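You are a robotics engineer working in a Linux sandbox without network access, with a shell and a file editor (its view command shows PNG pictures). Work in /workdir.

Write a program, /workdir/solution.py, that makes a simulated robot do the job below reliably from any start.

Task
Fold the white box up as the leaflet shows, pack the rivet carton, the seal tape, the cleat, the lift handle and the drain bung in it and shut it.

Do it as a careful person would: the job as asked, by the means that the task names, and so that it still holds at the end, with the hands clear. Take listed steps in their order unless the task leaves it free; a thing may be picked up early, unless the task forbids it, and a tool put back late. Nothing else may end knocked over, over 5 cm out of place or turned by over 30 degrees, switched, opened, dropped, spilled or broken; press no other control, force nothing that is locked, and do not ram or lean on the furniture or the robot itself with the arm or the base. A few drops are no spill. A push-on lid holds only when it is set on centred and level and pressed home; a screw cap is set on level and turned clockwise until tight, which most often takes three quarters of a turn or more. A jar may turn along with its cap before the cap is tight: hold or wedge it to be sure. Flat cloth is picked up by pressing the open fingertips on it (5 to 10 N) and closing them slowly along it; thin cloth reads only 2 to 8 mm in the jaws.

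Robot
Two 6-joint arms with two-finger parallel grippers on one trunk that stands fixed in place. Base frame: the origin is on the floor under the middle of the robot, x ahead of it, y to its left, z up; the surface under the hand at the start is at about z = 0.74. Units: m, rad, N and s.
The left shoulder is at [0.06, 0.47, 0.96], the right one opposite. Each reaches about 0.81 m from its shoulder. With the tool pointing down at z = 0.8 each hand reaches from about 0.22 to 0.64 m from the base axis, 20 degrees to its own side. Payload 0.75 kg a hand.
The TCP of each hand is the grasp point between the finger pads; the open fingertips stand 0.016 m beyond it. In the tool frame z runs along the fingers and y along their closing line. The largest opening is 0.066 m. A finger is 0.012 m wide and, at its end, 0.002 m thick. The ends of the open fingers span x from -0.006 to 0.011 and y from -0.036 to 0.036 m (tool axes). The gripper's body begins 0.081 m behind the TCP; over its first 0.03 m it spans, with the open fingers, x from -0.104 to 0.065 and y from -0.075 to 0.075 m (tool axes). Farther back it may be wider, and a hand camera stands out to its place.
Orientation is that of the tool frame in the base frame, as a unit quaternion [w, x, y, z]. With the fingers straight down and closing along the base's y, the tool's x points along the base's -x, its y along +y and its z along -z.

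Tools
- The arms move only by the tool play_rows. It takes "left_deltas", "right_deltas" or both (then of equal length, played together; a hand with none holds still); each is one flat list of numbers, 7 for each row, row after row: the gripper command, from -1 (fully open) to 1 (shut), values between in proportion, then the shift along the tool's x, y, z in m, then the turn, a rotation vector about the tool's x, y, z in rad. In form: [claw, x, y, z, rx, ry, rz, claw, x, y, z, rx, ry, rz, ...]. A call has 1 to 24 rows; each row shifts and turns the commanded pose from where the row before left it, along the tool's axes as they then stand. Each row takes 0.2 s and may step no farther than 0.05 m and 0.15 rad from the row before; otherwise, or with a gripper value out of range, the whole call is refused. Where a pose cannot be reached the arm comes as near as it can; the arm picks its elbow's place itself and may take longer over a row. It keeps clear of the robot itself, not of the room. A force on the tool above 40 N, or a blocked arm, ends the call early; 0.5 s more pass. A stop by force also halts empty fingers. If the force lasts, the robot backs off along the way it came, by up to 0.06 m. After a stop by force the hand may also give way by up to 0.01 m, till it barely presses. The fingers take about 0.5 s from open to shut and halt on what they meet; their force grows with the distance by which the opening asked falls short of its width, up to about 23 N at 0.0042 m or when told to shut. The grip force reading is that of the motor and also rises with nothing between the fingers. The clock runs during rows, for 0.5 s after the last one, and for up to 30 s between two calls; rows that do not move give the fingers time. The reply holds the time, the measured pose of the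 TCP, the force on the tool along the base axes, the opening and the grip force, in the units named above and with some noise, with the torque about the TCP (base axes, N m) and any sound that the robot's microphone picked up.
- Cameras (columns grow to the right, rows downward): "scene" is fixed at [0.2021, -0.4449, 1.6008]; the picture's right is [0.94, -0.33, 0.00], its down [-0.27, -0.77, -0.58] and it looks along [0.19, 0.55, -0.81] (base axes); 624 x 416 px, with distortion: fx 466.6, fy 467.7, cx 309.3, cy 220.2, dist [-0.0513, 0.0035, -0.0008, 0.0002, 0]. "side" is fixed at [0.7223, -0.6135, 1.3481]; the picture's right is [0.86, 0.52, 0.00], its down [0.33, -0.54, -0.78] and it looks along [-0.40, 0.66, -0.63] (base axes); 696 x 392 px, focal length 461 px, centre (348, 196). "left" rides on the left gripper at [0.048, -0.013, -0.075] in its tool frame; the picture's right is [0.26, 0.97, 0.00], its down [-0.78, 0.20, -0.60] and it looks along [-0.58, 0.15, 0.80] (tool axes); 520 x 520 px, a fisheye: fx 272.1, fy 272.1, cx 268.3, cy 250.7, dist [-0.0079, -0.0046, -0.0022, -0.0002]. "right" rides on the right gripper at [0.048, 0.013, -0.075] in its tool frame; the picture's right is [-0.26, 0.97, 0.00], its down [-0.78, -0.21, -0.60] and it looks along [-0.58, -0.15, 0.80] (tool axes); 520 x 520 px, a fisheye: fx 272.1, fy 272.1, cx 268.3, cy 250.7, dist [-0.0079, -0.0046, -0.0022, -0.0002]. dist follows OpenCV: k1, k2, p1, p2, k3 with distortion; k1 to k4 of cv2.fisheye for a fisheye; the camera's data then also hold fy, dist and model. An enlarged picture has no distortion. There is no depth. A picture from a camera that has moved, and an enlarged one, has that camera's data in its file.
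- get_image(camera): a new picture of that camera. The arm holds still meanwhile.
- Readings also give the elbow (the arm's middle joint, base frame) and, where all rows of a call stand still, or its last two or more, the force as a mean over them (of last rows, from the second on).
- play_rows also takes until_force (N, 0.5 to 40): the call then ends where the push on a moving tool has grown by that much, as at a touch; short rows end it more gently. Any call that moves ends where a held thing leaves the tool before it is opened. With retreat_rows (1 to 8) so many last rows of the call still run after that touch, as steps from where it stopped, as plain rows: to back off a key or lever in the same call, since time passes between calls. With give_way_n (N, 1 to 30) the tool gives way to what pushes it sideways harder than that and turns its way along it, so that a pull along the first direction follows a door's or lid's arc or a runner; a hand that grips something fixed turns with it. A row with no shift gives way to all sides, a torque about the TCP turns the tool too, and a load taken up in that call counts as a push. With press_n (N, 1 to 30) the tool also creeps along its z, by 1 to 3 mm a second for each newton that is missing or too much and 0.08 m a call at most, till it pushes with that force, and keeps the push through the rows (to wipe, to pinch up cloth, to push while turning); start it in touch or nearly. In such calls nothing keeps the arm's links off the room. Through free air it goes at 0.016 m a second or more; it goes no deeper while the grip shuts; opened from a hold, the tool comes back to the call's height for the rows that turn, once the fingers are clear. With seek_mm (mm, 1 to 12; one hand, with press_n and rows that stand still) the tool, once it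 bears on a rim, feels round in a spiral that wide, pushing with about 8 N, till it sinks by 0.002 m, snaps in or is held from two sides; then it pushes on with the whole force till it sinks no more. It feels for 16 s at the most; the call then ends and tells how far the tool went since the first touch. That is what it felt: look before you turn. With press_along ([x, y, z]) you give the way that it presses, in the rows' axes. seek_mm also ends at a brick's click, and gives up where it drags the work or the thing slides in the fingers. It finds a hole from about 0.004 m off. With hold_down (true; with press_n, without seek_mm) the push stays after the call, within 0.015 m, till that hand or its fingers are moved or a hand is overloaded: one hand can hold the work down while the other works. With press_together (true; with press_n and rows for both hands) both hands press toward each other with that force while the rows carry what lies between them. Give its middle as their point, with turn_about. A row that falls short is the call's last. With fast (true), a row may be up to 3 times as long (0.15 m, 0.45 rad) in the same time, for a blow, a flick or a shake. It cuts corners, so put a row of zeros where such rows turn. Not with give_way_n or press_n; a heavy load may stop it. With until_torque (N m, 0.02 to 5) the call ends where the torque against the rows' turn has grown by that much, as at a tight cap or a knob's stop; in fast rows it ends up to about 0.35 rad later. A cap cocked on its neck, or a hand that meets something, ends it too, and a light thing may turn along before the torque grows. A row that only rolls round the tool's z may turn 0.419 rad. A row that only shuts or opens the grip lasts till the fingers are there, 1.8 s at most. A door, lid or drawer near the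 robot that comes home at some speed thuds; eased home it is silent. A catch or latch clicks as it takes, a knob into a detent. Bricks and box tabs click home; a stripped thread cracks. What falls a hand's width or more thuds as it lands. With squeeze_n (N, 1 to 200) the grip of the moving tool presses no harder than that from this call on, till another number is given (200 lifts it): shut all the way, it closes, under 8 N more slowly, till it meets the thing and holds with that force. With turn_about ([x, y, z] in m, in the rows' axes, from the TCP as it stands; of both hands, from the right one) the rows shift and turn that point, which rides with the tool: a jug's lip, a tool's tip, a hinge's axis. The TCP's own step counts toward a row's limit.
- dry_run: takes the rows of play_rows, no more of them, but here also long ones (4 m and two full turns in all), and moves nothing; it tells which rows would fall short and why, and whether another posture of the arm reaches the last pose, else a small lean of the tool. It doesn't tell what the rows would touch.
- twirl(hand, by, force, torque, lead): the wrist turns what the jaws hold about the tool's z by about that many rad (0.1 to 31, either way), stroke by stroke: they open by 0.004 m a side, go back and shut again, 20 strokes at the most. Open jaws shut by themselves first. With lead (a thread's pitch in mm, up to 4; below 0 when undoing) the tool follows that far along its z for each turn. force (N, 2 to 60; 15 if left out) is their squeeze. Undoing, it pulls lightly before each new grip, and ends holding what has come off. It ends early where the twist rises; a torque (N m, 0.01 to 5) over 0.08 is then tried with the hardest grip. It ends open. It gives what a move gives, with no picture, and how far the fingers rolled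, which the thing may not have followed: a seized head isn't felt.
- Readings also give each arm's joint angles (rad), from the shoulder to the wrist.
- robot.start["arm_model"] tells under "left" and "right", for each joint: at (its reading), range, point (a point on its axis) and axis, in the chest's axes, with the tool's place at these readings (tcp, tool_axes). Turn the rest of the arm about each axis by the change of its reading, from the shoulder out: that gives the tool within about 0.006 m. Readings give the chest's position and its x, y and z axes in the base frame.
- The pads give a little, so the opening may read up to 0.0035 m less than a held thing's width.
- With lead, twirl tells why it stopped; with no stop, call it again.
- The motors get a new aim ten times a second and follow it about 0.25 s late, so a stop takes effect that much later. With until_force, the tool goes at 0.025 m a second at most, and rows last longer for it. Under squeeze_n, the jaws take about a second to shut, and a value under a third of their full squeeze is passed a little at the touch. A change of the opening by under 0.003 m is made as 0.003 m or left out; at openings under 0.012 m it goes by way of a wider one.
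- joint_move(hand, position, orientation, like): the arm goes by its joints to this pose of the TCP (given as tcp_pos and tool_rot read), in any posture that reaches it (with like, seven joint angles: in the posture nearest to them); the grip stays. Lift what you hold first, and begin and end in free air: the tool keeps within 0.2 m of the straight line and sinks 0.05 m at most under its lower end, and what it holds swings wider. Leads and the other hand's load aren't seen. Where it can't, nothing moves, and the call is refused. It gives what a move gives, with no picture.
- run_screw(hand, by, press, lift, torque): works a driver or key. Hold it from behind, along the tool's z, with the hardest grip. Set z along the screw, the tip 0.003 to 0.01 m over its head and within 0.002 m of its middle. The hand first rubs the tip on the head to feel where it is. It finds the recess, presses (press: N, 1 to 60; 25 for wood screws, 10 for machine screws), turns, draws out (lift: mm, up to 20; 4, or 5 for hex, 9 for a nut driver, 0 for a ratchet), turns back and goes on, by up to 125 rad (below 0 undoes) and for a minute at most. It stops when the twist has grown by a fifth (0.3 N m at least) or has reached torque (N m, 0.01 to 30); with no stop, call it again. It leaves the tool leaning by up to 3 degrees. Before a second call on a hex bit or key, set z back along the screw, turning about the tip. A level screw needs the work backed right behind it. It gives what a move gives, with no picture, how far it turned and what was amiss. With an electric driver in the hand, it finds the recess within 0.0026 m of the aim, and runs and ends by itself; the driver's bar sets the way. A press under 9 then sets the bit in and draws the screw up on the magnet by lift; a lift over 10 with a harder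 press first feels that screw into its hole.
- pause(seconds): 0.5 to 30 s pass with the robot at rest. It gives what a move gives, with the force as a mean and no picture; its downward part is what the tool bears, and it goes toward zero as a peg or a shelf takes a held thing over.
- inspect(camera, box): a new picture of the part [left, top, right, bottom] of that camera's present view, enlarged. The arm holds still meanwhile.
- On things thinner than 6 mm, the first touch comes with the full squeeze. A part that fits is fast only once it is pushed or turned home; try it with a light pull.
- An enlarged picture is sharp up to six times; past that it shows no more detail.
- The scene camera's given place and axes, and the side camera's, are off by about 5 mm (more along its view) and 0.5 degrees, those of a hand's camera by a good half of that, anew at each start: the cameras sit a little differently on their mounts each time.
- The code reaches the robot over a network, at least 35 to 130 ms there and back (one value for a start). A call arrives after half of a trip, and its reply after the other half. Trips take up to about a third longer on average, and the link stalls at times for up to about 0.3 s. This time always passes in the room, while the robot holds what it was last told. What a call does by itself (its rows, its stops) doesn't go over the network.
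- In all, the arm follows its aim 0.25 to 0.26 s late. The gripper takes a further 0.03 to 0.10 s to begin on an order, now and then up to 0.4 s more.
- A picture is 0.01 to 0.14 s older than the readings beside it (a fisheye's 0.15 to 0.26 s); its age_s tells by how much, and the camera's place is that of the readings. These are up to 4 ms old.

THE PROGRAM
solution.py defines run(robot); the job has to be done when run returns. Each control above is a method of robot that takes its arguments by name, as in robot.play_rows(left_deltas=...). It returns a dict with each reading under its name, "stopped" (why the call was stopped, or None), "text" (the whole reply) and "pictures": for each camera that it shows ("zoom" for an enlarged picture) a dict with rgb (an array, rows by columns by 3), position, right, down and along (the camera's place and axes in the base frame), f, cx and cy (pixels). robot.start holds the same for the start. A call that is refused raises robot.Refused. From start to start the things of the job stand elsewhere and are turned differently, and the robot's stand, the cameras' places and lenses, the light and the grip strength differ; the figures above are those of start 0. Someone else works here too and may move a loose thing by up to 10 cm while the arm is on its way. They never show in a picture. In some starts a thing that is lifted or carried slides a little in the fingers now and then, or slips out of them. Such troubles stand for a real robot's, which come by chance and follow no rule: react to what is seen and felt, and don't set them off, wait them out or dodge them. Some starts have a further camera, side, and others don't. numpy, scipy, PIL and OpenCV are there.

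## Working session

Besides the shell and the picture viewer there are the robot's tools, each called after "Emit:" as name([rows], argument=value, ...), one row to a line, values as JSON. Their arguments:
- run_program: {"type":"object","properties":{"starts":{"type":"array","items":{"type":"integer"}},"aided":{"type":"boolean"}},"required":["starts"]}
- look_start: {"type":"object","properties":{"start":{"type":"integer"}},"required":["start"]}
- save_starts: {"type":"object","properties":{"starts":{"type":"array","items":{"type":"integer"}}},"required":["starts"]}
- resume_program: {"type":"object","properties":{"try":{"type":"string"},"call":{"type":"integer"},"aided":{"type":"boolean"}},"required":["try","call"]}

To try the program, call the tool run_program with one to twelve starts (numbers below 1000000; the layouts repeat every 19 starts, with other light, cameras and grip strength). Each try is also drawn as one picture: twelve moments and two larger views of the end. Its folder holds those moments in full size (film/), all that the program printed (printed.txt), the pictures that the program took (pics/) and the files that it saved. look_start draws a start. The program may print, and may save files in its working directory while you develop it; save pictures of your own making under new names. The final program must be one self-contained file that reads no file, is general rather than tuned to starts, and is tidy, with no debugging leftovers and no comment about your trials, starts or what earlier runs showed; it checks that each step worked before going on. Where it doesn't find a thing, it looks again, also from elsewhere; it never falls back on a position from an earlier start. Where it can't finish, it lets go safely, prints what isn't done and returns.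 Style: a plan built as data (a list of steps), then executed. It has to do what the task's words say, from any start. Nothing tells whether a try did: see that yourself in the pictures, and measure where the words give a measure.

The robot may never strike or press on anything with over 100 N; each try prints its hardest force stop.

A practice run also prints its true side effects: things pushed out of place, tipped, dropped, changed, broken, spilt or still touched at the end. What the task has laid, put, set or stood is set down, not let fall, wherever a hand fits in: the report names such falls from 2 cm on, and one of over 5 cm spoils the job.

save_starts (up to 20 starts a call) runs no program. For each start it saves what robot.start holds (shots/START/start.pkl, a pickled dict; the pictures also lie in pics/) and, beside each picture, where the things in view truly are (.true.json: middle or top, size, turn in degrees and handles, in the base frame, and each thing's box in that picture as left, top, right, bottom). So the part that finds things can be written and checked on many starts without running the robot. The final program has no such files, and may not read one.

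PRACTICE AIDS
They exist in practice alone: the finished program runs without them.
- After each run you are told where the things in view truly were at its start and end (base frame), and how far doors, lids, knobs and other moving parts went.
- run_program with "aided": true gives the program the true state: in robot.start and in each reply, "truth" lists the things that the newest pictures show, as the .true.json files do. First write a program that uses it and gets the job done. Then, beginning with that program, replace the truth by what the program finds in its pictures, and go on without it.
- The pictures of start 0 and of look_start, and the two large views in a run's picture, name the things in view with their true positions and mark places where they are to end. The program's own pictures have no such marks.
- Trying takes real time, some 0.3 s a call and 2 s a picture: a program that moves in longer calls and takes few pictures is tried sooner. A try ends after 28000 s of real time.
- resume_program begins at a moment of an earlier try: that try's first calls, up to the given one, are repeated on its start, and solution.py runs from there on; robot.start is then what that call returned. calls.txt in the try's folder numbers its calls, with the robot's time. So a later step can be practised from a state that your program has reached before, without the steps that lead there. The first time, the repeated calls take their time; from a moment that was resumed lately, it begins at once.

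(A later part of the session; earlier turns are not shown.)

```bash
cd /workdir; cat dev/base.py dev/vision.py
```

```text
import itertools

import numpy as np
import cv2
from scipy.spatial.transform import Rotation as Rot
from scipy.optimize import least_squares
from scipy.spatial.distance import cdist
from scipy import ndimage

HANDS = ("left", "right")
SIDE = {"left": 1.0, "right": -1.0}
OTHER = {"left": "right", "right": "left"}


def unit(v):
    v = np.asarray(v, float)
    return v / np.linalg.norm(v)


def rotm(v):
    return cv2.Rodrigues(np.asarray(v, float))[0]


def rotv(m):
    return Rot.from_matrix(m).as_rotvec()


def rx(a):
    c, s = np.cos(a), np.sin(a)
    return np.array([[1, 0, 0], [0, c, -s], [0, s, c]])


def ry(a):
    c, s = np.cos(a), np.sin(a)
    return np.array([[c, 0, s], [0, 1, 0], [-s, 0, c]])


def rz(a):
    c, s = np.cos(a), np.sin(a)
    return np.array([[c, -s, 0], [s, c, 0], [0, 0, 1]])


def pose(p, r):
    t = np.eye(4)
    t[:3, :3], t[:3, 3] = r, p
    return t


def inv(t):
    return pose(-t[:3, :3].T @ t[:3, 3], t[:3, :3].T)


def read_pose(reply, hand):
    w, x, y, z = reply[hand + "_tool_rot"]
    return pose(reply[hand + "_tcp_pos"], Rot.from_quat([x, y, z, w]).as_matrix())


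def read_joints(reply, hand):
    return np.delete(np.array(reply[hand + "_joint angles"], float), 2)


DOWN = np.diag([-1.0, 1.0, -1.0])
UPPER, FORE, HAND = np.array([0.05955, 0.0, 0.3]), 0.3, 0.1998
LIMITS = np.array([[-3.05, 3.05], [-1.81, 1.22], [0.035, 3.10], [-3.05, 3.05], [-1.83, 2.199], [-3.05, 3.05]])


def shoulder(hand):
    return np.array([0.06, 0.47 * SIDE[hand], 0.96])


def chain(hand, q):
    """Tool pose, and a point on each joint's axis with that axis."""
    s = -SIDE[hand]
    r1 = rz(s * q[0])
    r2 = r1 @ ry(q[1])
    r3 = r2 @ ry(q[2])
    r4 = r3 @ rz(s * q[3])
    r5 = r4 @ ry(q[4])
    p0 = shoulder(hand)
    elbow = p0 + r2 @ UPPER
    wrist = elbow + FORE * r3[:, 2]
    points = np.array([p0, p0, elbow, wrist, wrist, wrist])
    axes = np.array([[0, 0, s], r1[:, 1], r1[:, 1], s * r3[:, 2], r4[:, 1], s * r5[:, 2]])
    return pose(wrist + HAND * r5[:, 2], r5 @ rz(s * q[5])), points, axes


def fk(hand, q):
    return chain(hand, q)[0]


def jacobian(hand, q):
    t, points, axes = chain(hand, q)
    return np.vstack([np.cross(axes, t[:3, 3] - points).T, axes.T])


def ik(hand, t):
    """Joint angles (elbow up, wrist bent forward) for a tool pose; stretched out when it is too far."""
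    s = -SIDE[hand]
    w = t[:3, 3] - HAND * t[:3, 2] - shoulder(hand)
    head, d, a = np.arctan2(w[1], w[0]), np.linalg.norm(w), np.linalg.norm(UPPER)
    d = min(d, a + FORE - 1e-4)
    skew = np.arctan2(UPPER[0], UPPER[2])
    q2 = np.arctan2(np.hypot(w[0], w[1]), w[2]) - np.arccos((a * a + d * d - FORE ** 2) / (2 * a * d)) - skew
    q3 = np.pi - np.arccos((a * a + FORE ** 2 - d * d) / (2 * a * FORE)) + skew
    m = (rz(head) @ ry(q2 + q3)).T @ t[:3, :3]
    return np.array([s * head, q2, q3, s * np.arctan2(m[1, 2], m[0, 2]), np.arccos(np.clip(m[2, 2], -1, 1)),
                     s * np.arctan2(m[2, 1], -m[2, 0])])


class Camera:
    """A picture with its lens and its place."""

    def __init__(self, pic):
        self.rgb = np.asarray(pic["rgb"])
        self.f = np.array([pic["f"], pic.get("fy", pic["f"])], float)
        self.c = np.array([pic["cx"], pic["cy"]], float)
        self.model, self.dist = pic.get("model"), pic.get("dist")
        u, _, vt = np.linalg.svd(np.column_stack([pic["right"], pic["down"], pic["along"]]))
        self.t = pose(pic["position"], u @ vt)

    def lens(self, p):
        """Pixels of points given in the camera's axes."""
        if self.model == "fisheye":
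            r = np.maximum(np.hypot(p[..., 0], p[..., 1]), 1e-9)
            th, k = np.arctan2(r, p[..., 2]), self.dist
            t2 = np.minimum(th, 1.6) ** 2
            xy = p[..., :2] * (th * (1 + t2 * (k[0] + t2 * (k[1] + t2 * (k[2] + t2 * k[3])))) / r)[..., None]
        else:
            xy = p[..., :2] / np.maximum(p[..., 2:], 1e-4)
            if self.dist is not None:
                k1, k2, p1, p2, k3 = self.dist
                x, y = np.clip(xy[..., 0], -1.5, 1.5), np.clip(xy[..., 1], -1.5, 1.5)
                r2 = x * x + y * y
                g = 1 + r2 * (k1 + r2 * (k2 + r2 * k3))
                xy = np.stack([x * g + 2 * p1 * x * y + p2 * (r2 + 2 * x * x),
                               y * g + p1 * (r2 + 2 * y * y) + 2 * p2 * x * y], -1)
        return xy * self.f + self.c - 0.5

    def project(self, p):
        return self.lens((np.asarray(p, float) - self.t[:3, 3]) @ self.t[:3, :3])

    def rays(self, px):
        xy = (np.asarray(px, float).reshape(-1, 2) + 0.5 - self.c) / self.f
        if self.model == "fisheye":
            rd, k = np.maximum(np.hypot(*xy.T), 1e-9), self.dist
            th = rd.copy()
            for _ in range(8):
                t2 = th * th
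                th = rd / (1 + t2 * (k[0] + t2 * (k[1] + t2 * (k[2] + t2 * k[3]))))
            d = np.column_stack([xy * (np.sin(th) / rd)[:, None], np.cos(th)])
        else:
            if self.dist is not None:
                xy = cv2.undistortPoints(xy[:, None], np.eye(3), np.asarray(self.dist, float))[:, 0]
            d = np.column_stack([xy, np.ones(len(xy))])
        return (d / np.linalg.norm(d, axis=1)[:, None]) @ self.t[:3, :3].T

    def on_plane(self, px, z):
        d = self.rays(px)
        return self.t[:3, 3] + d * ((z - self.t[2, 3]) / d[:, 2])[:, None]


def sample(img, px, border=0.0):
    px = np.clip(np.asarray(px, np.float32), -50, 5000)
    flat = px.reshape(-1, px.shape[-2], 2)
    out = cv2.remap(img, flat[..., 0], flat[..., 1], cv2.INTER_LINEAR, borderValue=border)
    return out.reshape(px.shape[:-1] + img.shape[2:])


def find_steps(img, u, n, reach, hidden=None):
    """Where the picture darkens most along the normals n from the pixels u: offset and depth."""
    s = np.arange(-reach - 1.5, reach + 1.6, 0.5)
    px = u[:, None] + n[:, None] * s[None, :, None]
    profile = sample(img, px)
    fall = profile[:, :-4] - profile[:, 4:]
    if hidden is not None:
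        fall = fall * (sample(hidden, px, 1.0)[:, 2:-2] < 0.01)
    s = s[2:-2]
    k = 1 + np.argmax((fall * (1 - 0.4 * (s / (reach + 1)) ** 2))[:, 1:-1], axis=1)
    i = np.arange(len(k))
    a, b, c = fall[i, k - 1], fall[i, k], fall[i, k + 1]
    depth = np.where((b >= a) & (b >= c), b, 0)
    return s[k] + 0.25 * np.clip((a - c) / np.minimum(a - 2 * b + c, -1e-6), -2, 2), depth


# ---------------------------------------------------------------- the box and how it is seen
TABLE, BOARD = 0.74, 0.003
UP = np.array([0.0, 0.0, 1.0])


def box_panels():
    """Each panel: parent, a point of its crease, the way out from it, outline (mm), cut edges."""
    def both(half):
        return half + [(-u, v) for u, v in half[::-1]]

    tabs = [(99.2, -132.5), (95.8, -179.7), (73.5, -179.7), (71.5, -182.7), (40.5, -182.7), (38.5, -179.7)]
    out = {
        "base": (None, (0, 0), (1, 0), both([(101.5, -76.5), (101.5, 76.5)]), []),
        "front": ("base", (0, -76.5), (0, -1), both([(103, -76.5), (103, -125.6)]), [0, 2]),
        "top": ("front", (0, -125.6), (0, -1), both([(99.2, -125.6), (99.2, -132.5)]), [0, 2]),
        "inner": ("top", (0, -132.5), (0, -1), both(tabs), range(11)),
        "back": ("base", (0, 76.5), (0, 1), both([(101.8, 76.5), (101.8, 125.6)]), [0, 2]),
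        "lid": ("back", (0, 125.6), (0, 1), both([(96.5, 125.6), (96.5, 268.5)]), []),
        "flap": ("lid", (0, 268.5), (0, 1), both([(92.7, 268.5), (81, 310)]), [0, 1, 2]),
    }
    for s, name in ((-1, "near"), (1, "far")):
        def at(points):
            return [(s * u, v) for u, v in points]
        out[name] = ("base", (s * 101.5, 0), (s, 0), at([(101.5, -74), (151, -74), (151, 74), (101.5, 74)]), [1])
        out[name + " front ear"] = (name, (s * 127, -73), (0, -1), at(
            [(105.2, -73), (105.2, -133.5), (139, -133.5), (149.2, -113.5), (149.2, -73)]), range(4))
        out[name + " back ear"] = (name, (s * 127, 73), (0, 1), at(
            [(105, 73), (105, 129.6), (139, 129.6), (149.2, 109.6), (149.2, 73)]), range(4))
        out[name + " wing"] = ("lid", (s * 96.5, 197), (s, 0), at(
            [(96.5, 132), (104.5, 133.5), (113.5, 138.5), (122, 148.5), (130, 160), (138.5, 177), (138.5, 246.5),
             (96.5, 263)]), range(7))
    return out


PANELS = box_panels()
NAMES = list(PANELS)
INDEX = {name: k for k, name in enumerate(NAMES)}
OUTLINES = [np.array(PANELS[name][3], float) / 1000 for name in NAMES]


def cut_edges(step=0.004):
    """Points along the cut edges of the flat blank: panel, place, outward normal."""
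    rows = []
    slots = [np.array([(37.7, -72.7), (37.7, -68), (74.5, -68), (74.5, -72.7)]) * [s, 1] / 1000 for s in (-1, 1)]
    shapes = [(k, OUTLINES[k], PANELS[name][4], 1) for k, name in enumerate(NAMES)]
    for k, poly, cuts, out in shapes + [(0, slot, [1, 3], -1) for slot in slots]:
        nxt = np.roll(poly, -1, 0)
        turn = out * np.sign(np.sum(poly[:, 0] * nxt[:, 1] - poly[:, 1] * nxt[:, 0]))
        for e in cuts:
            d = nxt[e] - poly[e]
            count = int(np.linalg.norm(d) / step)
            rows += [[k, *(poly[e] + d * (j + 0.5) / count), 0, *(turn * unit([d[1], -d[0]])), 0] for j in range(count)]
    rows = np.array(rows)
    return rows[:, 0].astype(int), rows[:, 1:4], rows[:, 4:7]


def carried_by():
    """[i, k] tells whether the crease of panel k moves panel i."""
    m = np.eye(len(NAMES), dtype=bool)
    for k, name in enumerate(NAMES[1:], 1):
        m[k] |= m[INDEX[PANELS[name][0]]]
    return m


EDGE_PANEL, EDGE_AT, EDGE_OUT = cut_edges()
CARRIED = carried_by()


def in_polygon(p, poly):
    a, b = poly[None], np.roll(poly, -1, 0)[None]
    x, y = p[:, :1], p[:, 1:2]
    span = b[..., 1] - a[..., 1]
    cross = a[..., 0] + (y - a[..., 1]) * (b[..., 0] - a[..., 0]) / np.where(span == 0, 1e-12, span)
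    return (((a[..., 1] > y) != (b[..., 1] > y)) & (x < cross)).sum(1) % 2 == 1


class Box:
    """The place of the box's floor (under its middle) and the angle of every crease."""

    def __init__(self, x, y, yaw):
        self.t = pose([x, y, TABLE], rz(yaw))
        self.angles = np.zeros(len(NAMES))

    def copy(self, angles=()):
        other = Box(0, 0, 0)
        other.t, other.angles = self.t.copy(), self.angles.copy()
        for name in angles:
            other[name] = angles[name]
        return other

    @property
    def yaw(self):
        return np.arctan2(self.t[1, 0], self.t[0, 0])

    def __getitem__(self, name):
        return np.degrees(self.angles[INDEX[name]])

    def __setitem__(self, name, degrees):
        self.angles[INDEX[name]] = np.radians(degrees)

    def frames(self):
        """For each panel: its transform from the flat blank, a point of its crease, the crease's axis."""
        ts, points, axes = [self.t @ pose(UP * BOARD / 2, np.eye(3))], [self.t[:3, 3]], [UP]
        for k, name in enumerate(NAMES[1:], 1):
            parent, at, out = PANELS[name][:3]
            p, a, t = np.array([*at, 0]) / 1000, np.array([out[1], -out[0], 0.0]), ts[INDEX[parent]]
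            r = rotm(a * self.angles[k])
            ts.append(t @ pose(p - r @ p, r))
            points.append(t[:3, :3] @ p + t[:3, 3])
            axes.append(t[:3, :3] @ a)
        return np.array(ts), np.array(points), np.array(axes)

    def seen_edges(self, eye, pick=slice(None)):
        """The rims of the faces turned to the eye: points, outward normals, tangents, whether in sight."""
        ts = self.frames()[0]
        panel = EDGE_PANEL[pick]
        r, o = ts[panel, :3, :3], ts[panel, :3, 3]
        p = np.einsum("nij,nj->ni", r, EDGE_AT[pick]) + o
        out, face = np.einsum("nij,nj->ni", r, EDGE_OUT[pick]), r[:, :, 2]
        slant = ((eye - p) * face).sum(1) / np.linalg.norm(eye - p, axis=1)
        p = p + face * (np.sign(slant) * BOARD / 2)[:, None]
        free = np.abs(slant) > 0.1
        for k, t in enumerate(ts):
            a, e = (p - t[:3, 3]) @ t[:3, :3], (eye - t[:3, 3]) @ t[:3, :3]
            i = np.flatnonzero((a[:, 2] * e[2] < 0) & (panel != k) & free)
            if len(i):
                hit = a[i] + (e - a[i]) * (a[i, 2] / (a[i, 2] - e[2]))[:, None]
                free[i[in_polygon(hit, OUTLINES[k])]] = False
        return p, out, np.cross(face, out), free


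class View(Camera):
    """A picture made ready for finding the rims of white board."""

    def __init__(self, pic, name, q=None):
        super().__init__(pic)
        self.name, self.q, self.given = name, q, self.t.copy()
        rgb = cv2.GaussianBlur(self.rgb.astype(np.float32), (0, 0), 0.8)
        self.white = np.percentile(rgb[..., 0], 95)
        self.blue = rgb[..., 2] / self.white
        smooth = cv2.GaussianBlur(rgb, (0, 0), 1.2)
        self.pale = (smooth[..., 2] + 1) / (smooth[..., 0] + 1)
        self.dark = smooth[..., 0] < 0.45 * self.white
        bulk = cv2.morphologyEx((self.dark & (self.pale > 0.7)).astype(np.uint8), cv2.MORPH_OPEN, np.ones((7, 7)))
        self.hidden = cv2.dilate(bulk, np.ones((9, 9))).astype(np.float32)

    def rims(self, box, pick=slice(None)):
        """The box's rims in the picture: points, pixels, outward pixel normals, whether in sight."""
        p, out, along, free = box.seen_edges(self.t[:3, 3], pick)
        u = self.project(p)
        t = self.project(p + 1e-4 * along) - u
        n = np.column_stack([t[:, 1], -t[:, 0]]) / np.maximum(np.linalg.norm(t, axis=1), 1e-9)[:, None]
        n *= np.sign(((self.project(p + 1e-4 * out) - u) * n).sum(1))[:, None]
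        free &= ((p - self.t[:3, 3]) @ self.t[:3, 2] > 0.02) & (sample(self.hidden, u, 1.0) < 0.01)
        return p, u, n, free


def nudged(t, x):
    return pose(t[:3, 3] + x[:3], rotm(x[3:]) @ t[:3, :3])


def difference(a, b):
    return np.r_[a[:3, 3] - b[:3, 3], rotv(a[:3, :3] @ b[:3, :3].T)]


def refine(box, views, reaches, place, creases, slack):
    """Fit the box's place, its creases and the cameras to the rims seen; the last three are how far each may be off."""
    n = 6 + len(NAMES)
    sigma = np.maximum(np.r_[place, creases, np.tile(slack, len(views))], 1e-7)
    x, first, cams = np.zeros(len(sigma)), box.copy(), [v.t.copy() for v in views]
    for reach in reaches:
        _, points, axes = box.frames()
        found = []
        for j, v in enumerate(views):
            p, u, nrm, free = v.rims(box)
            v.sought, v.matched = free, np.zeros(len(p), bool)
            if not free.any():
                continue
            i = np.flatnonzero(free)
            off, depth = find_steps(v.blue, u[i], nrm[i], reach, v.hidden)
            i, off = i[depth > 0.06], off[depth > 0.06]
            v.matched[i] = np.abs(off) < 1.3
            p, u, nrm = p[i], u[i], nrm[i]
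            g = np.column_stack([((v.project(p + 1e-5 * e) - u) * nrm).sum(1) / 1e-5 for e in np.eye(3)])
            jac = np.zeros((len(i), len(x)))
            jac[:, :3], jac[:, 3:6] = g, np.cross(p - box.t[:3, 3], g)
            jac[:, 6:n] = (np.cross(axes[None], p[:, None] - points[None]) * g[:, None]).sum(2) * CARRIED[EDGE_PANEL[i]]
            jac[:, n + 6 * j:n + 6 * j + 6] = -np.hstack([g, np.cross(p - v.t[:3, 3], g)])
            found.append((jac * sigma, off, np.hypot(0.7, 0.0007 * np.linalg.norm(g, axis=1))))
        if not found:
            return np.zeros((len(x), len(x)))
        jac, off, noise = (np.concatenate(a) for a in zip(*found))
        dx = np.zeros(len(x))
        for scale in (0.7, 0.4, 0.25, 0.25):
            w = noise ** -2.0 / (1 + ((off - jac @ dx) / (scale * reach + 0.3)) ** 2) ** 2
            info = jac.T * w @ jac
            dx = np.linalg.solve(info + np.eye(len(x)), jac.T * w @ off - x / sigma)
        x += dx * sigma
        box.t, box.angles = nudged(first.t, x[:6]), first.angles + x[6:n]
        for j, v in enumerate(views):
            v.t = nudged(cams[j], x[n + 6 * j:n + 6 * j + 6])
    return info / np.outer(sigma, sigma)


def table_grid(centre, half, cell, z):
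    s = np.arange(-half, half + cell / 2, cell)
    x, y = np.meshgrid(centre[0] + s, centre[1] + s)
    return np.stack([x, y, np.full_like(x, z)], -1)


def find_blank(views, centre, half, yaws, cell=0.005):
    """The place at which the flat blank best explains the pale patch on the table, and how well."""
    grid = table_grid(centre, half + 0.35, cell, TABLE + BOARD)
    votes = 0
    for v in views:
        px = v.project(grid)
        ahead = (grid - v.t[:3, 3]) @ v.t[:3, 2] > 0.03
        lit = (sample((~v.dark).astype(np.float32), px) > 0.99) & ahead
        if lit.sum() > 200:
            pale = sample(v.pale, px)
            wood, board = np.percentile(pale[lit], [8, 92])
            votes = votes + lit * np.clip((pale - (wood + board) / 2) / 0.06, -1, 1)
    votes = np.clip(votes + np.zeros(grid.shape[:2]), -1, 1).astype(np.float32)
    k, best = int(round(0.35 / cell)), (-1, None)
    for yaw in yaws:
        mask = np.zeros((2 * k + 1, 2 * k + 1), np.uint8)
        for poly in OUTLINES:
            cv2.fillPoly(mask, [np.round((poly @ rz(yaw)[:2, :2].T / cell + k) * 16).astype(np.int32)], 1, shift=4)
        disc = cv2.getStructuringElement(cv2.MORPH_ELLIPSE, (9, 9))
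        wide, core = cv2.dilate(mask, disc).astype(np.float32), cv2.erode(mask, disc).astype(np.float32)
        shape = 2 * mask - wide - 0.8 * core
        _, score, _, (i, j) = cv2.minMaxLoc(cv2.matchTemplate(votes, shape / np.abs(shape).sum(), cv2.TM_CCORR))
        if score > best[0]:
            best = score, Box(*grid[j + k, i + k, :2], yaw)
    return best


def sight_blank(view, box):
    """Where a camera stands relative to the flat blank, and how sharply that is known; None if it is not seen well."""
    _, rough = find_blank([view], box.t[:2, 3], 0.05, box.yaw + np.radians(np.arange(-8, 9, 2)))
    still = np.zeros(len(NAMES))
    info = refine(rough, [view], (14, 10, 8, 6, 4, 3, 2, 2), np.zeros(6), still, [0.02] * 3 + [0.06] * 3)[-6:, -6:]
    if view.matched.sum() < 130 or view.matched.sum() < 0.6 * view.sought.sum():
        return None
    cov = np.linalg.inv(info + np.eye(6)) + np.diag([0.0003] * 3 + [0.0012] * 3) ** 2
    return inv(rough.t) @ view.t, np.linalg.cholesky(np.linalg.inv(cov)).T


def finger_outline():
    """Points and tangents along the outline of the open fingers as the hand's camera sees them (tool frame)."""
    a, da = np.array([7.67, 36.0, 15.46]), np.array([0.213, 0.402, -1])
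    b, db = np.array([-1.75, 33.0, 15.56]), np.array([-0.351, 0.095, -1])
    end = np.array([9.42, 0, -0.1])
    rows = [(a + t * da, da) for t in range(2, 30, 2)] + [(b + t * db, -db) for t in range(2, 60, 3)]
    rows = np.array(rows + [(b + t * end, unit(end)) for t in np.linspace(0.2, 0.8, 6)])
    return np.vstack([rows[:, 0], rows[:, 0] * [1, -1, 1]]) / 1000, np.vstack([rows[:, 1], rows[:, 1] * [-1, 1, -1]])


def find_mount(views, nominal):
    """The camera's place on the hand, from the outline of the open fingers in its pictures."""
    cam, (p, along) = views[0], finger_outline()
    img = cv2.GaussianBlur(np.log(np.mean([v.rgb.mean(2) for v in views], 0).astype(np.float32) + 20), (0, 0), 0.8)

    def pixels(x, points):
        t = nudged(nominal, x)
        return cam.lens((points - t[:3, 3]) @ t[:3, :3])

    def outline(x):
        u = pixels(x, p)
        t = pixels(x, p + 1e-4 * along) - u
        return u, np.column_stack([-t[:, 1], t[:, 0]]) / np.linalg.norm(t, axis=1)[:, None]

    def contrast(x):
        u, n = outline(x)
        return (sample(img, u - 3 * n) - sample(img, u + 3 * n)).sum()

    steps = np.arange(-0.009, 0.0091, 0.001)
    x = max((np.r_[nominal[:3, :3] @ [a, b, c], 0, 0, 0] for a in steps for b in steps for c in (-0.003, 0, 0.003)),
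            key=contrast)
    sigma = np.array([0.0025] * 3 + [0.0045] * 3)
    for reach in (6, 4, 3, 2, 2):
        u, n = outline(x)
        off, depth = find_steps(img, u, n, reach)
        w = (depth > 0.1) / (1 + (4 * off / reach) ** 2) / 0.3 ** 2
        jac = np.column_stack([((pixels(x + 1e-5 * e, p) - u) * n).sum(1) / 1e-5 for e in np.eye(6)])
        x = x + np.linalg.solve(jac.T * w @ jac + np.diag(sigma ** -2), jac.T * w @ off - x / sigma ** 2)
    return nudged(nominal, x)


class Calibration:
    """How the arms and the cameras truly stand, from sightings of the flat blank."""
    ARM = np.array([0.006] * 3 + [0.04] * 3 + [0.005] * 3 + [0.006] * 3 + [0.0004] * 3 + [0.003] * 3)
    FIXED = np.array([0.006] * 3 + [0.008] * 3)

    def __init__(self, start):
        self.mount = {h: inv(read_pose(start, h)) @ Camera(start["pictures"][h]).t for h in HANDS}
        self.x = {name: np.zeros(18 if name in HANDS else 6) for name in start["pictures"]}
        self.sightings, self.places = [], []

    def footing(self, hand):
        x, pivot = self.x[hand], np.array([0.3, 0.15 * SIDE[hand], 0.85])
        r = rotm(x[9:12])
        return pose(x[6:9] + pivot - r @ pivot, r)

    def tool(self, hand, q):
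        return self.footing(hand) @ fk(hand, q + self.x[hand][:6])

    def joints(self, hand, tool):
        return ik(hand, inv(self.footing(hand)) @ tool) - self.x[hand][:6]

    def camera(self, name, q, given):
        if name in HANDS:
            return self.tool(name, q) @ pose(self.x[name][12:15], rotm(self.x[name][15:])) @ self.mount[name]
        return nudged(given, self.x[name])

    def add(self, views, box):
        """Take in pictures of the flat blank lying near box; returns its place and the cameras that saw it."""
        used = []
        for v in views:
            v.t = self.camera(v.name, v.q, v.given)
            seen = sight_blank(v, box)
            if seen:
                self.sightings.append((v.name, v.q, v.given, len(self.places), *seen))
                used.append(v.name)
        if not used:
            return box, used
        self.places.append([*box.t[:2, 3], box.yaw])
        sigma = np.concatenate([self.ARM if name in HANDS else self.FIXED for name in self.x])
        cuts = np.cumsum([len(x) for x in self.x.values()])

        def misfit(y):
            *parts, places = np.split(y, cuts)
            self.x, self.places = dict(zip(self.x, parts)), places.reshape(-1, 3).tolist()
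            boxes = [Box(*p).t for p in self.places]
            return np.concatenate([root @ difference(boxes[k] @ rel, self.camera(name, q, given))
                                   for name, q, given, k, rel, root in self.sightings] + [y[:len(sigma)] / sigma])

        y = np.concatenate(list(self.x.values()) + self.places)
        misfit(least_squares(misfit, y, loss="soft_l1", f_scale=2, x_scale=0.01, max_nfev=25, ftol=1e-4).x)
        return Box(*self.places[-1]), used
```

```bash
cd /workdir; cat dev/body.py dev/rig.py dev/moves.py
```

```text
# ---------------------------------------------------------------- room for the arms
DECK_FRONT, DECK_BOTTOM, DECK_TOP = 0.18, 0.77, 0.833


def along_edges(corners, pairs, step):
    return np.vstack([np.linspace(corners[i], corners[k], 2 + int(np.linalg.norm(corners[i] - corners[k]) / step))
                      for i, k in pairs])


def frustum(a, b):
    """Points on the edges between two level rectangles, each x, x, y, y, z in mm."""
    corners = np.array([(r[i], r[k], r[4]) for r in (a, b) for i, k in ((0, 2), (1, 2), (1, 3), (0, 3))]) / 1000
    pairs = [(k + n, (k + 1) % 4 + n) for k in range(4) for n in (0, 4)] + [(k, k + 4) for k in range(4)]
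    return np.unique(along_edges(corners, pairs, 0.022), axis=0)


FINGER = np.vstack([frustum((-3, 9, 0, 2.5, 16), (-24, 22, 2, 26, -45)),
                    frustum((-26, 26, 0, 27, -55), (-26, 26, 0, 27, -76))])
HOUSING = np.vstack([frustum((-22, 22, -75, 75, -81), (-22, 22, -75, 75, -101)),
                     frustum((-104, -45, -22, 22, -96), (-122, -45, -22, 22, -150)),
                     frustum((42, 66, -23, -3, -72), (42, 66, -23, -3, -93))])


def body(hand, q, gap):
    """Balls (x, y, z, radius) that outline an arm and its hand, the fingers first."""
    t, joints, _ = chain(hand, q)
    finger = FINGER + [0, gap / 2, 0]
    points = np.vstack([finger, finger * [1, -1, 1], HOUSING * [1, SIDE[hand], 1]]) @ t[:3, :3].T + t[:3, 3]
    links = along_edges([joints[0], joints[2], joints[3], t[:3, 3] - 0.125 * t[:3, 2]], [(0, 1), (1, 2), (2, 3)], 0.035)
    return np.vstack([np.c_[points, np.zeros(len(points))], np.c_[links, np.full(len(links), 0.036)]])


def apart(a, b):
    return (cdist(a[:, :3], b[:, :3]) - a[:, 3:] - b[:, 3]).min()


def off_deck(balls):
    d = np.column_stack([balls[:, 0] - DECK_FRONT, np.maximum(DECK_BOTTOM - balls[:, 2], balls[:, 2] - DECK_TOP)])
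    return (np.linalg.norm(np.maximum(d, 0), axis=1) + np.minimum(d.max(1), 0) - balls[:, 3]).min()


def joint_room(q):
    """How far (scaled to m) the joints are from their ends, from a stretched elbow and from a straight wrist."""
    return 0.06 * min((q - LIMITS[:, 0]).min() - 0.08, (LIMITS[:, 1] - q).min() - 0.08, q[2] - 0.55, q[4] - 0.2)


def box_balls(box, step=0.03):
    ts = box.frames()[0]
    rims = [along_edges(np.c_[poly, np.zeros(len(poly))], [(k - 1, k) for k in range(len(poly))], step) @ t[:3, :3].T
            + t[:3, 3] for poly, t in zip(OUTLINES, ts)]
    return np.c_[np.vstack(rims), np.zeros(sum(map(len, rims)))]


class Ground:
    """How high things stand on the table, cell by cell."""
    CENTRE, HALF, CELL = np.array([0.45, 0.05]), 0.7, 0.005

    def __init__(self):
        self.grid = table_grid(self.CENTRE, self.HALF, self.CELL, TABLE)
        self.height = np.zeros(self.grid.shape[:2], np.float32)
        self.free = np.ones_like(self.height)

    def mark(self, taken):
        """Small things count as low; what is wide rises towards its middle, like a leaflet's stand."""
        inside = ndimage.distance_transform_edt(taken) * self.CELL
        self.height = np.where(taken, np.clip(1.2 * inside, 0.024, 0.27), 0).astype(np.float32)
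        self.free = (ndimage.distance_transform_edt(~taken) * self.CELL - inside).astype(np.float32)

    def cells(self, p):
        return (p[:, :2] - self.CENTRE + self.HALF) / self.CELL

    def room(self, balls):
        cells = self.cells(balls)
        beside, above = sample(self.free, cells, 1.0), balls[:, 2] - TABLE - np.maximum(sample(self.height, cells), 0.024)
        return (np.maximum(beside, 0.7 * above) - balls[:, 3]).min()


def rooms(ground, arms):
    """The spare room (m) of each kind for arms given as joints and opening."""
    balls = {h: body(h, *arms[h]) for h in arms}
    out = {"the other arm": apart(*balls.values()) - 0.016} if len(arms) > 1 else {}
    for h, b in balls.items():
        out.update({h + " joints": joint_room(arms[h][0]), h + " deck": off_deck(b) - 0.012,
                    h + " table": b[2 * len(FINGER):, 2].min() - TABLE + 0.0, h + " things": ground.room(b) - 0.003})
    return out


# ---------------------------------------------------------------- moving the soft arms
TIP = pose([0.003, 0.0, 0.016], np.eye(3))
FRICTION = np.array([0.005, 0.0125, 0.007, 0.0015, 0.001, 0.0045])
COMPLIANCE = 1 / np.array([250.0, 265.0, 227.0, 40.0, 40.0, 20.0])
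OPEN = 0.066


def sag(hand, q):
    """How far the arm's own weight pulls each joint from its aim."""
    t, p, a = chain(hand, q)
    upper, fore, along, across = (np.cross(v, -UP) @ a.T for v in (p[2] - p[1], p[3] - p[2], t[:3, 2], t[:3, 0]))
    outer = fore + 0.06 * along
    return np.array([0, 42.6 * upper[1] + 38.1 * outer[1], 26.6 * outer[2], 11.6 * along[3] - 2.1 * across[3],
                     8.8 * along[4] - 0.9 * across[4], 0]) / 1000


def aim(z, y=None, x=None):
    """Tool axes with the fingers along z and the closing line (or the camera's side) towards y (or x)."""
    z = unit(z)
    x = unit(np.cross(y, z)) if x is None else unit(x - z * (z @ x))
    return np.column_stack([x, np.cross(z, x), z])


class Goal:
    """Where the fingertips are to be, how far open, and with what force they push on the work."""

    def __init__(self, p, r, gap=None, push=(0, 0, 0)):
        self.p, self.r, self.gap, self.push = np.array(p, float), np.array(r), gap, np.array(push, float)

    def but(self, by=(0, 0, 0), **new):
        return Goal(**{"p": self.p + by, "r": self.r, "gap": self.gap, "push": self.push, **new})

    def towards(self, other, s):
        return Goal(self.p + s * (other.p - self.p), self.r @ rotm(s * rotv(self.r.T @ other.r)),
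                    self.gap + s * (other.gap - self.gap), self.push + s * (other.push - self.push))


class Trouble(Exception):
    """A step did not work."""


class Rig:
    """The robot with its calibration: takes true fingertip goals, gives true poses and pictures."""

    def __init__(self, robot):
        self.robot, self.reply = robot, robot.start
        self.cal, self.ground = Calibration(robot.start), Ground()
        self.lenses = {name: Camera(pic) for name, pic in robot.start["pictures"].items()}
        self.aims, self.goal, self.slide = {}, {}, {}
        self.trim = {h: np.zeros(3) for h in HANDS}
        for h in HANDS:
            q = self.joints(h)
            self.aims[h], self.goal[h], self.slide[h] = fk(h, q - sag(h, q)), self.here(h), np.zeros(6)
            if np.linalg.norm(rotv(DOWN @ self.aims[h][:3, :3])) < 0.03:
                self.aims[h][:3, :3] = DOWN

    def joints(self, hand):
        return ik(hand, read_pose(self.reply, hand))

    def tip(self, hand):
        return self.cal.tool(hand, self.joints(hand)) @ TIP

    def gap(self, hand):
        return self.reply[hand + "_grip_width"]

    def here(self, hand):
        t = self.tip(hand)
        return Goal(t[:3, 3], t[:3, :3], self.goal[hand].gap if hand in self.goal else self.gap(hand))

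    def miss(self, hand):
        return self.goal[hand].p - self.tip(hand)[:3, 3]

    def joints_for(self, hand, goal):
        return self.cal.joints(hand, pose(goal.p, goal.r) @ inv(TIP))

    def rooms(self, **goals):
        return rooms(self.ground, {h: (self.joints_for(h, g), OPEN if g.gap is None else g.gap) for h, g in goals.items()})

    def room(self, **paths):
        """The least spare room while the hands go through these goals together."""
        paths = {h: p if isinstance(p, list) else [p] for h, p in paths.items()}
        for h, path in paths.items():
            if np.abs(np.diff([self.joints_for(h, g) for g in path], axis=0)).max(initial=0) > 3:
                return -0.05
        return min(min(self.rooms(**{h: p[min(k, len(p) - 1)] for h, p in paths.items()}).values())
                   for k in range(max(map(len, paths.values()))))

    def row(self, hand, goal, last_q):
        """One row towards a goal, allowing for the joints' sag, friction and give."""
        q = self.joints_for(hand, goal.but(self.trim[hand]))
        self.slide[hand] = np.clip(self.slide[hand] + (q - last_q) / 0.003, -1, 1)
        load = COMPLIANCE * (goal.push @ jacobian(hand, q)[:3])
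        step = inv(self.aims[hand]) @ fk(hand, q - sag(hand, q) + FRICTION * self.slide[hand] + load)
        shift, turn = step[:3, 3], rotv(step[:3, :3])
        shift, turn = shift / max(1, np.linalg.norm(shift) / 0.049), turn / max(1, np.linalg.norm(turn) / 0.149)
        self.aims[hand] = self.aims[hand] @ pose(shift, rotm(turn))
        return [float(np.clip(1 - 2 * goal.gap / OPEN, -1, 1)), *shift.tolist(), *turn.tolist()], q

    def move(self, speed=0.1, rest=0, trims=None, squeeze=200, **paths):
        """Lead the hands through their goals together; a hand whose list is shorter waits at its last."""
        paths = {h: p if isinstance(p, list) else [p] for h, p in paths.items()}
        rows, q = {h: [] for h in paths}, {h: self.joints_for(h, self.goal[h].but(self.trim[h])) for h in paths}
        self.trim.update(trims or {})
        for k in range(max(map(len, paths.values()))):
            legs = {}
            for h, path in paths.items():
                g = path[min(k, len(path) - 1)]
                legs[h] = self.goal[h], g.but(gap=self.goal[h].gap if g.gap is None else g.gap)
            n = int(np.ceil(max(max(np.linalg.norm(b.p - a.p) / (0.2 * speed), np.linalg.norm(b.push - a.push) / 6,
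                                    np.linalg.norm(rotv(a.r.T @ b.r)) / 0.13, 1) for a, b in legs.values())))
            for h, (a, b) in legs.items():
                for j in range(1, n + 1):
                    row, q[h] = self.row(h, a.towards(b, j / n), q[h])
                    rows[h].append(row)
                self.goal[h] = b
        for h in rows:
            rows[h] += [rows[h][-1][:1] + [0.0] * 6] * rest
        for k in range(0, len(rows[h]), 24):
            self.reply = self.robot.play_rows(squeeze_n=squeeze, **{h + "_deltas": sum(rows[h][k:k + 24], []) for h in rows})
            if self.reply["stopped"] or "out of reach" in self.reply["text"]:
                for h in rows:
                    self.aims[h], self.goal[h] = fk(h, self.joints(h) - sag(h, self.joints(h))), self.here(h)
                raise Trouble(self.reply["stopped"] or "a hand could not reach")

    def way(self, hand, a, b):
        """Goals from a to b along which the joints turn evenly."""
        qa, qb = self.joints_for(hand, a), self.joints_for(hand, b)
        n = 1 + int(max(np.linalg.norm(b.p - a.p) / 0.033, np.linalg.norm((qb - qa)[3:]) / 0.12))
        tips = [self.cal.tool(hand, qa + (qb - qa) * k / n) @ TIP for k in range(1, n)]
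        return [Goal(t[:3, 3], t[:3, :3], b.gap) for t in tips] + [b]

    def travel(self, hand, goal, clear, below=0.0, squeeze=200):
        """Go up, over what is in the way (the balls clear, by below more) and down to a goal in free air."""
        start, other = self.goal[hand].but(push=(0, 0, 0)), OTHER[hand]
        best = (-1, None)
        for height in TABLE + below + np.array([0.05, 0.09, 0.13, 0.18, 0.24]):
            a, b = (g.but(UP * max(height - g.p[2], 0)) for g in (start, goal))
            way = self.way(hand, a, b)
            room = min(self.room(**{hand: way[::2], other: self.goal[other]}), min(
                min(apart(body(hand, self.joints_for(hand, g), OPEN), clear) - 0.025, g.p[2] - TABLE - 0.03) - below
                for g in way[::2]))
            if room > best[0] + 0.002:
                best = room, [a] + way + [goal]
            if room > 0.004:
                break
        self.move(speed=0.2, rest=1, squeeze=squeeze, **{hand: best[1]})
        self.learn_trim(hand)

    def settle(self, hand, within=0.001, axes=(1, 1, 1), tries=4):
        """Trim the aim till the free fingertips are at their goal."""
        for _ in range(tries):
            miss = self.miss(hand) * axes
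            if np.linalg.norm(miss) < within:
                return
            self.move(trims={hand: np.clip(self.trim[hand] + 0.7 * miss, -0.02, 0.02)}, **{hand: self.goal[hand]})

    def learn_trim(self, hand):
        self.trim[hand] = self.trim[hand] + 0.4 * self.miss(hand)

    def look(self, name, at=None, radius=None):
        """A calibrated picture, enlarged to a ball round a point if one is given."""
        q, lens = self.joints(name) if name in HANDS else None, self.lenses[name]
        t = self.cal.camera(name, q, lens.t)
        if at is None:
            pic = self.robot.get_image(camera=name)["pictures"][name]
        else:
            size = np.array(lens.rgb.shape[1::-1])
            u = np.clip(lens.lens((at - t[:3, 3]) @ t[:3, :3]), 10, size - 10)
            k = lens.f[0] * radius / np.linalg.norm(at - t[:3, 3])
            part = np.r_[np.maximum(u - k, 0), np.minimum(u + k, size)]
            pic = self.robot.inspect(camera=name, box=[int(v) for v in part])["pictures"]["zoom"]
        view = View(pic, name, q)
        view.t = t
        return view

    def roomiest(self, options, enough=0.005):
        """The first of the options (paths by hand) that has room enough, else the one with most."""
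        best = (-1, None)
        for paths in options:
            best = max(best, (self.room(**paths), paths), key=lambda pair: pair[0])
            if best[0] > enough:
                break
        return best[1]

    def wait(self, seconds):
        for _ in range(int(np.ceil(seconds / 30))):
            self.reply = self.robot.pause(seconds=max(float(seconds / np.ceil(seconds / 30)), 0.5))


# ---------------------------------------------------------------- the hands' moves, in the box's own axes
SIDES = {-1: "near", 1: "far"}


def lean(degrees, heading):
    """The fingers' direction: down, and leaning so far towards that heading (degrees)."""
    a, b = np.radians([degrees, heading])
    return np.array([np.sin(a) * np.cos(b), np.sin(a) * np.sin(b), -np.cos(a)])


def level(heading):
    return lean(90, heading)


def polar(radius, degrees):
    return radius * np.array([np.cos(np.radians(degrees)), np.sin(np.radians(degrees))])


def at(box, place, z, camera, gap, push=(0, 0, 0), finger=None):
    """A goal in the box's axes (mm); with finger, the place is that of the fingertip lying towards that heading."""
    turn, r = rz(box.yaw), aim(z, x=level(camera) if np.isscalar(camera) else camera)
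    p = np.array(place, float)
    if finger is not None:
        p -= np.sign(r[:, 1] @ level(finger)) * gap / 2 * r[:, 1]
    return Goal([*box.t[:2, 3], TABLE] + turn @ p / 1000, turn @ r, gap / 1000, turn @ push)


def resting(goal, force):
    """The goal raised so that the fingertips' lowest corner is at its height, pressing down."""
    drop = 0.0055 * abs(goal.r[2, 0]) + (goal.gap / 2 + 0.002) * abs(goal.r[2, 1])
    return goal.but(UP * drop, push=-UP * force)


def pin(box, u, v, tilt, heading, force=10, gap=50, camera=180):
    """Both fingertips press the board to the table."""
    return resting(at(box, (u, v, 3), lean(tilt, heading), heading + camera, gap), force)


def ear_pinch(box, s, u=105.2, v=-132, gap=36, force=5):
    """The jaws across the end of a flat front ear, the inner finger at u, in the slit beside it."""
    return at(box, (s * (u + gap / 2), v, 0), -UP, 90, gap, -force * UP)


def side_push(box, s, angle, clear=0):
    """The outer finger of the open hand behind a side that stands at angle."""
    if angle < 85:
        out, up = polar(np.interp(angle, [20, 50, 85], [44, 42, 48]) + clear, angle) + [1.5, -12]
    else:
        out, up = polar(36, angle) + polar(1.5 + clear, angle - 90)
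    return at(box, (s * (101.5 + out), -10, max(1.5 + up, 5)), -UP, -90, 60, finger=90 - 90 * s)


def swung(box, name, goal, degrees):
    """The goal carried round a panel's crease."""
    _, points, axes = box.frames()
    pivot, turn = points[INDEX[name]], rotm(axes[INDEX[name]] * np.radians(degrees))
    return goal.but(p=pivot + turn @ (goal.p - pivot), r=turn @ goal.r)


def ear_roll(box, s, angles):
    return [swung(box, SIDES[s], ear_pinch(box, s), a).but(gap=0.03) for a in angles]


def wall_lift(box, angle, tilt, camera, out=0):
    """The lower finger of the open hand under the front wall, which stands at angle."""
    v, up = polar(np.interp(angle, [25, 60], [68, 40]), angle) + polar(1.5, angle - 90)
    return at(box, (0, -76.5 - v - out, 1.5 + up), lean(tilt, 90), camera, 64, finger=-90)


def wall_roll(box, angle, tilt, camera):
    """The far finger leads the inner wall over the top, through angle in all; the near one backs the front wall."""
    up, v = polar(6.9, angle / 2) + polar(28, angle) + polar(1.5 + 2.5 * (angle < 60), angle - 90)
    gap = max(v + np.interp(angle, [90, 130], [6, 1.5]), 14 * (angle < 90)) / np.cos(np.radians(tilt))
    return at(box, (0, -76.5 + v, 50.6 + up), lean(tilt, 90), camera, gap, finger=90)


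def grip(box, name, u, v, heading, camera, gap=0):
    """The jaws across a panel's faces; place (mm) and the fingers' heading are those on the flat blank."""
    t = box.frames()[0][INDEX[name]]
    r = aim(level(heading), x=level(heading + 90 * camera))
    return Goal(t[:3, :3] @ [u, v, 0] / 1000 + t[:3, 3], t[:3, :3] @ r, gap / 1000)


def ear_name(s, end):
    return SIDES[s] + (" back ear" if end > 0 else " front ear")


def ear_turn(box, s, end, angles):
    name = ear_name(s, end)
    return [grip(box.copy({SIDES[s]: 88, name: a}), name, 127 * s, 114 * end, 90 + 90 * s, -end) for a in angles]


def front_pins(box):
    """Ways for the right hand to hold the blank down by its flat front."""
    return [pin(box, -10, -100, 38, 80, 16), pin(box, -50, -165, 38, 85, 14), pin(box, 70, -165, 32, 80, 14, 0, 90)]
```

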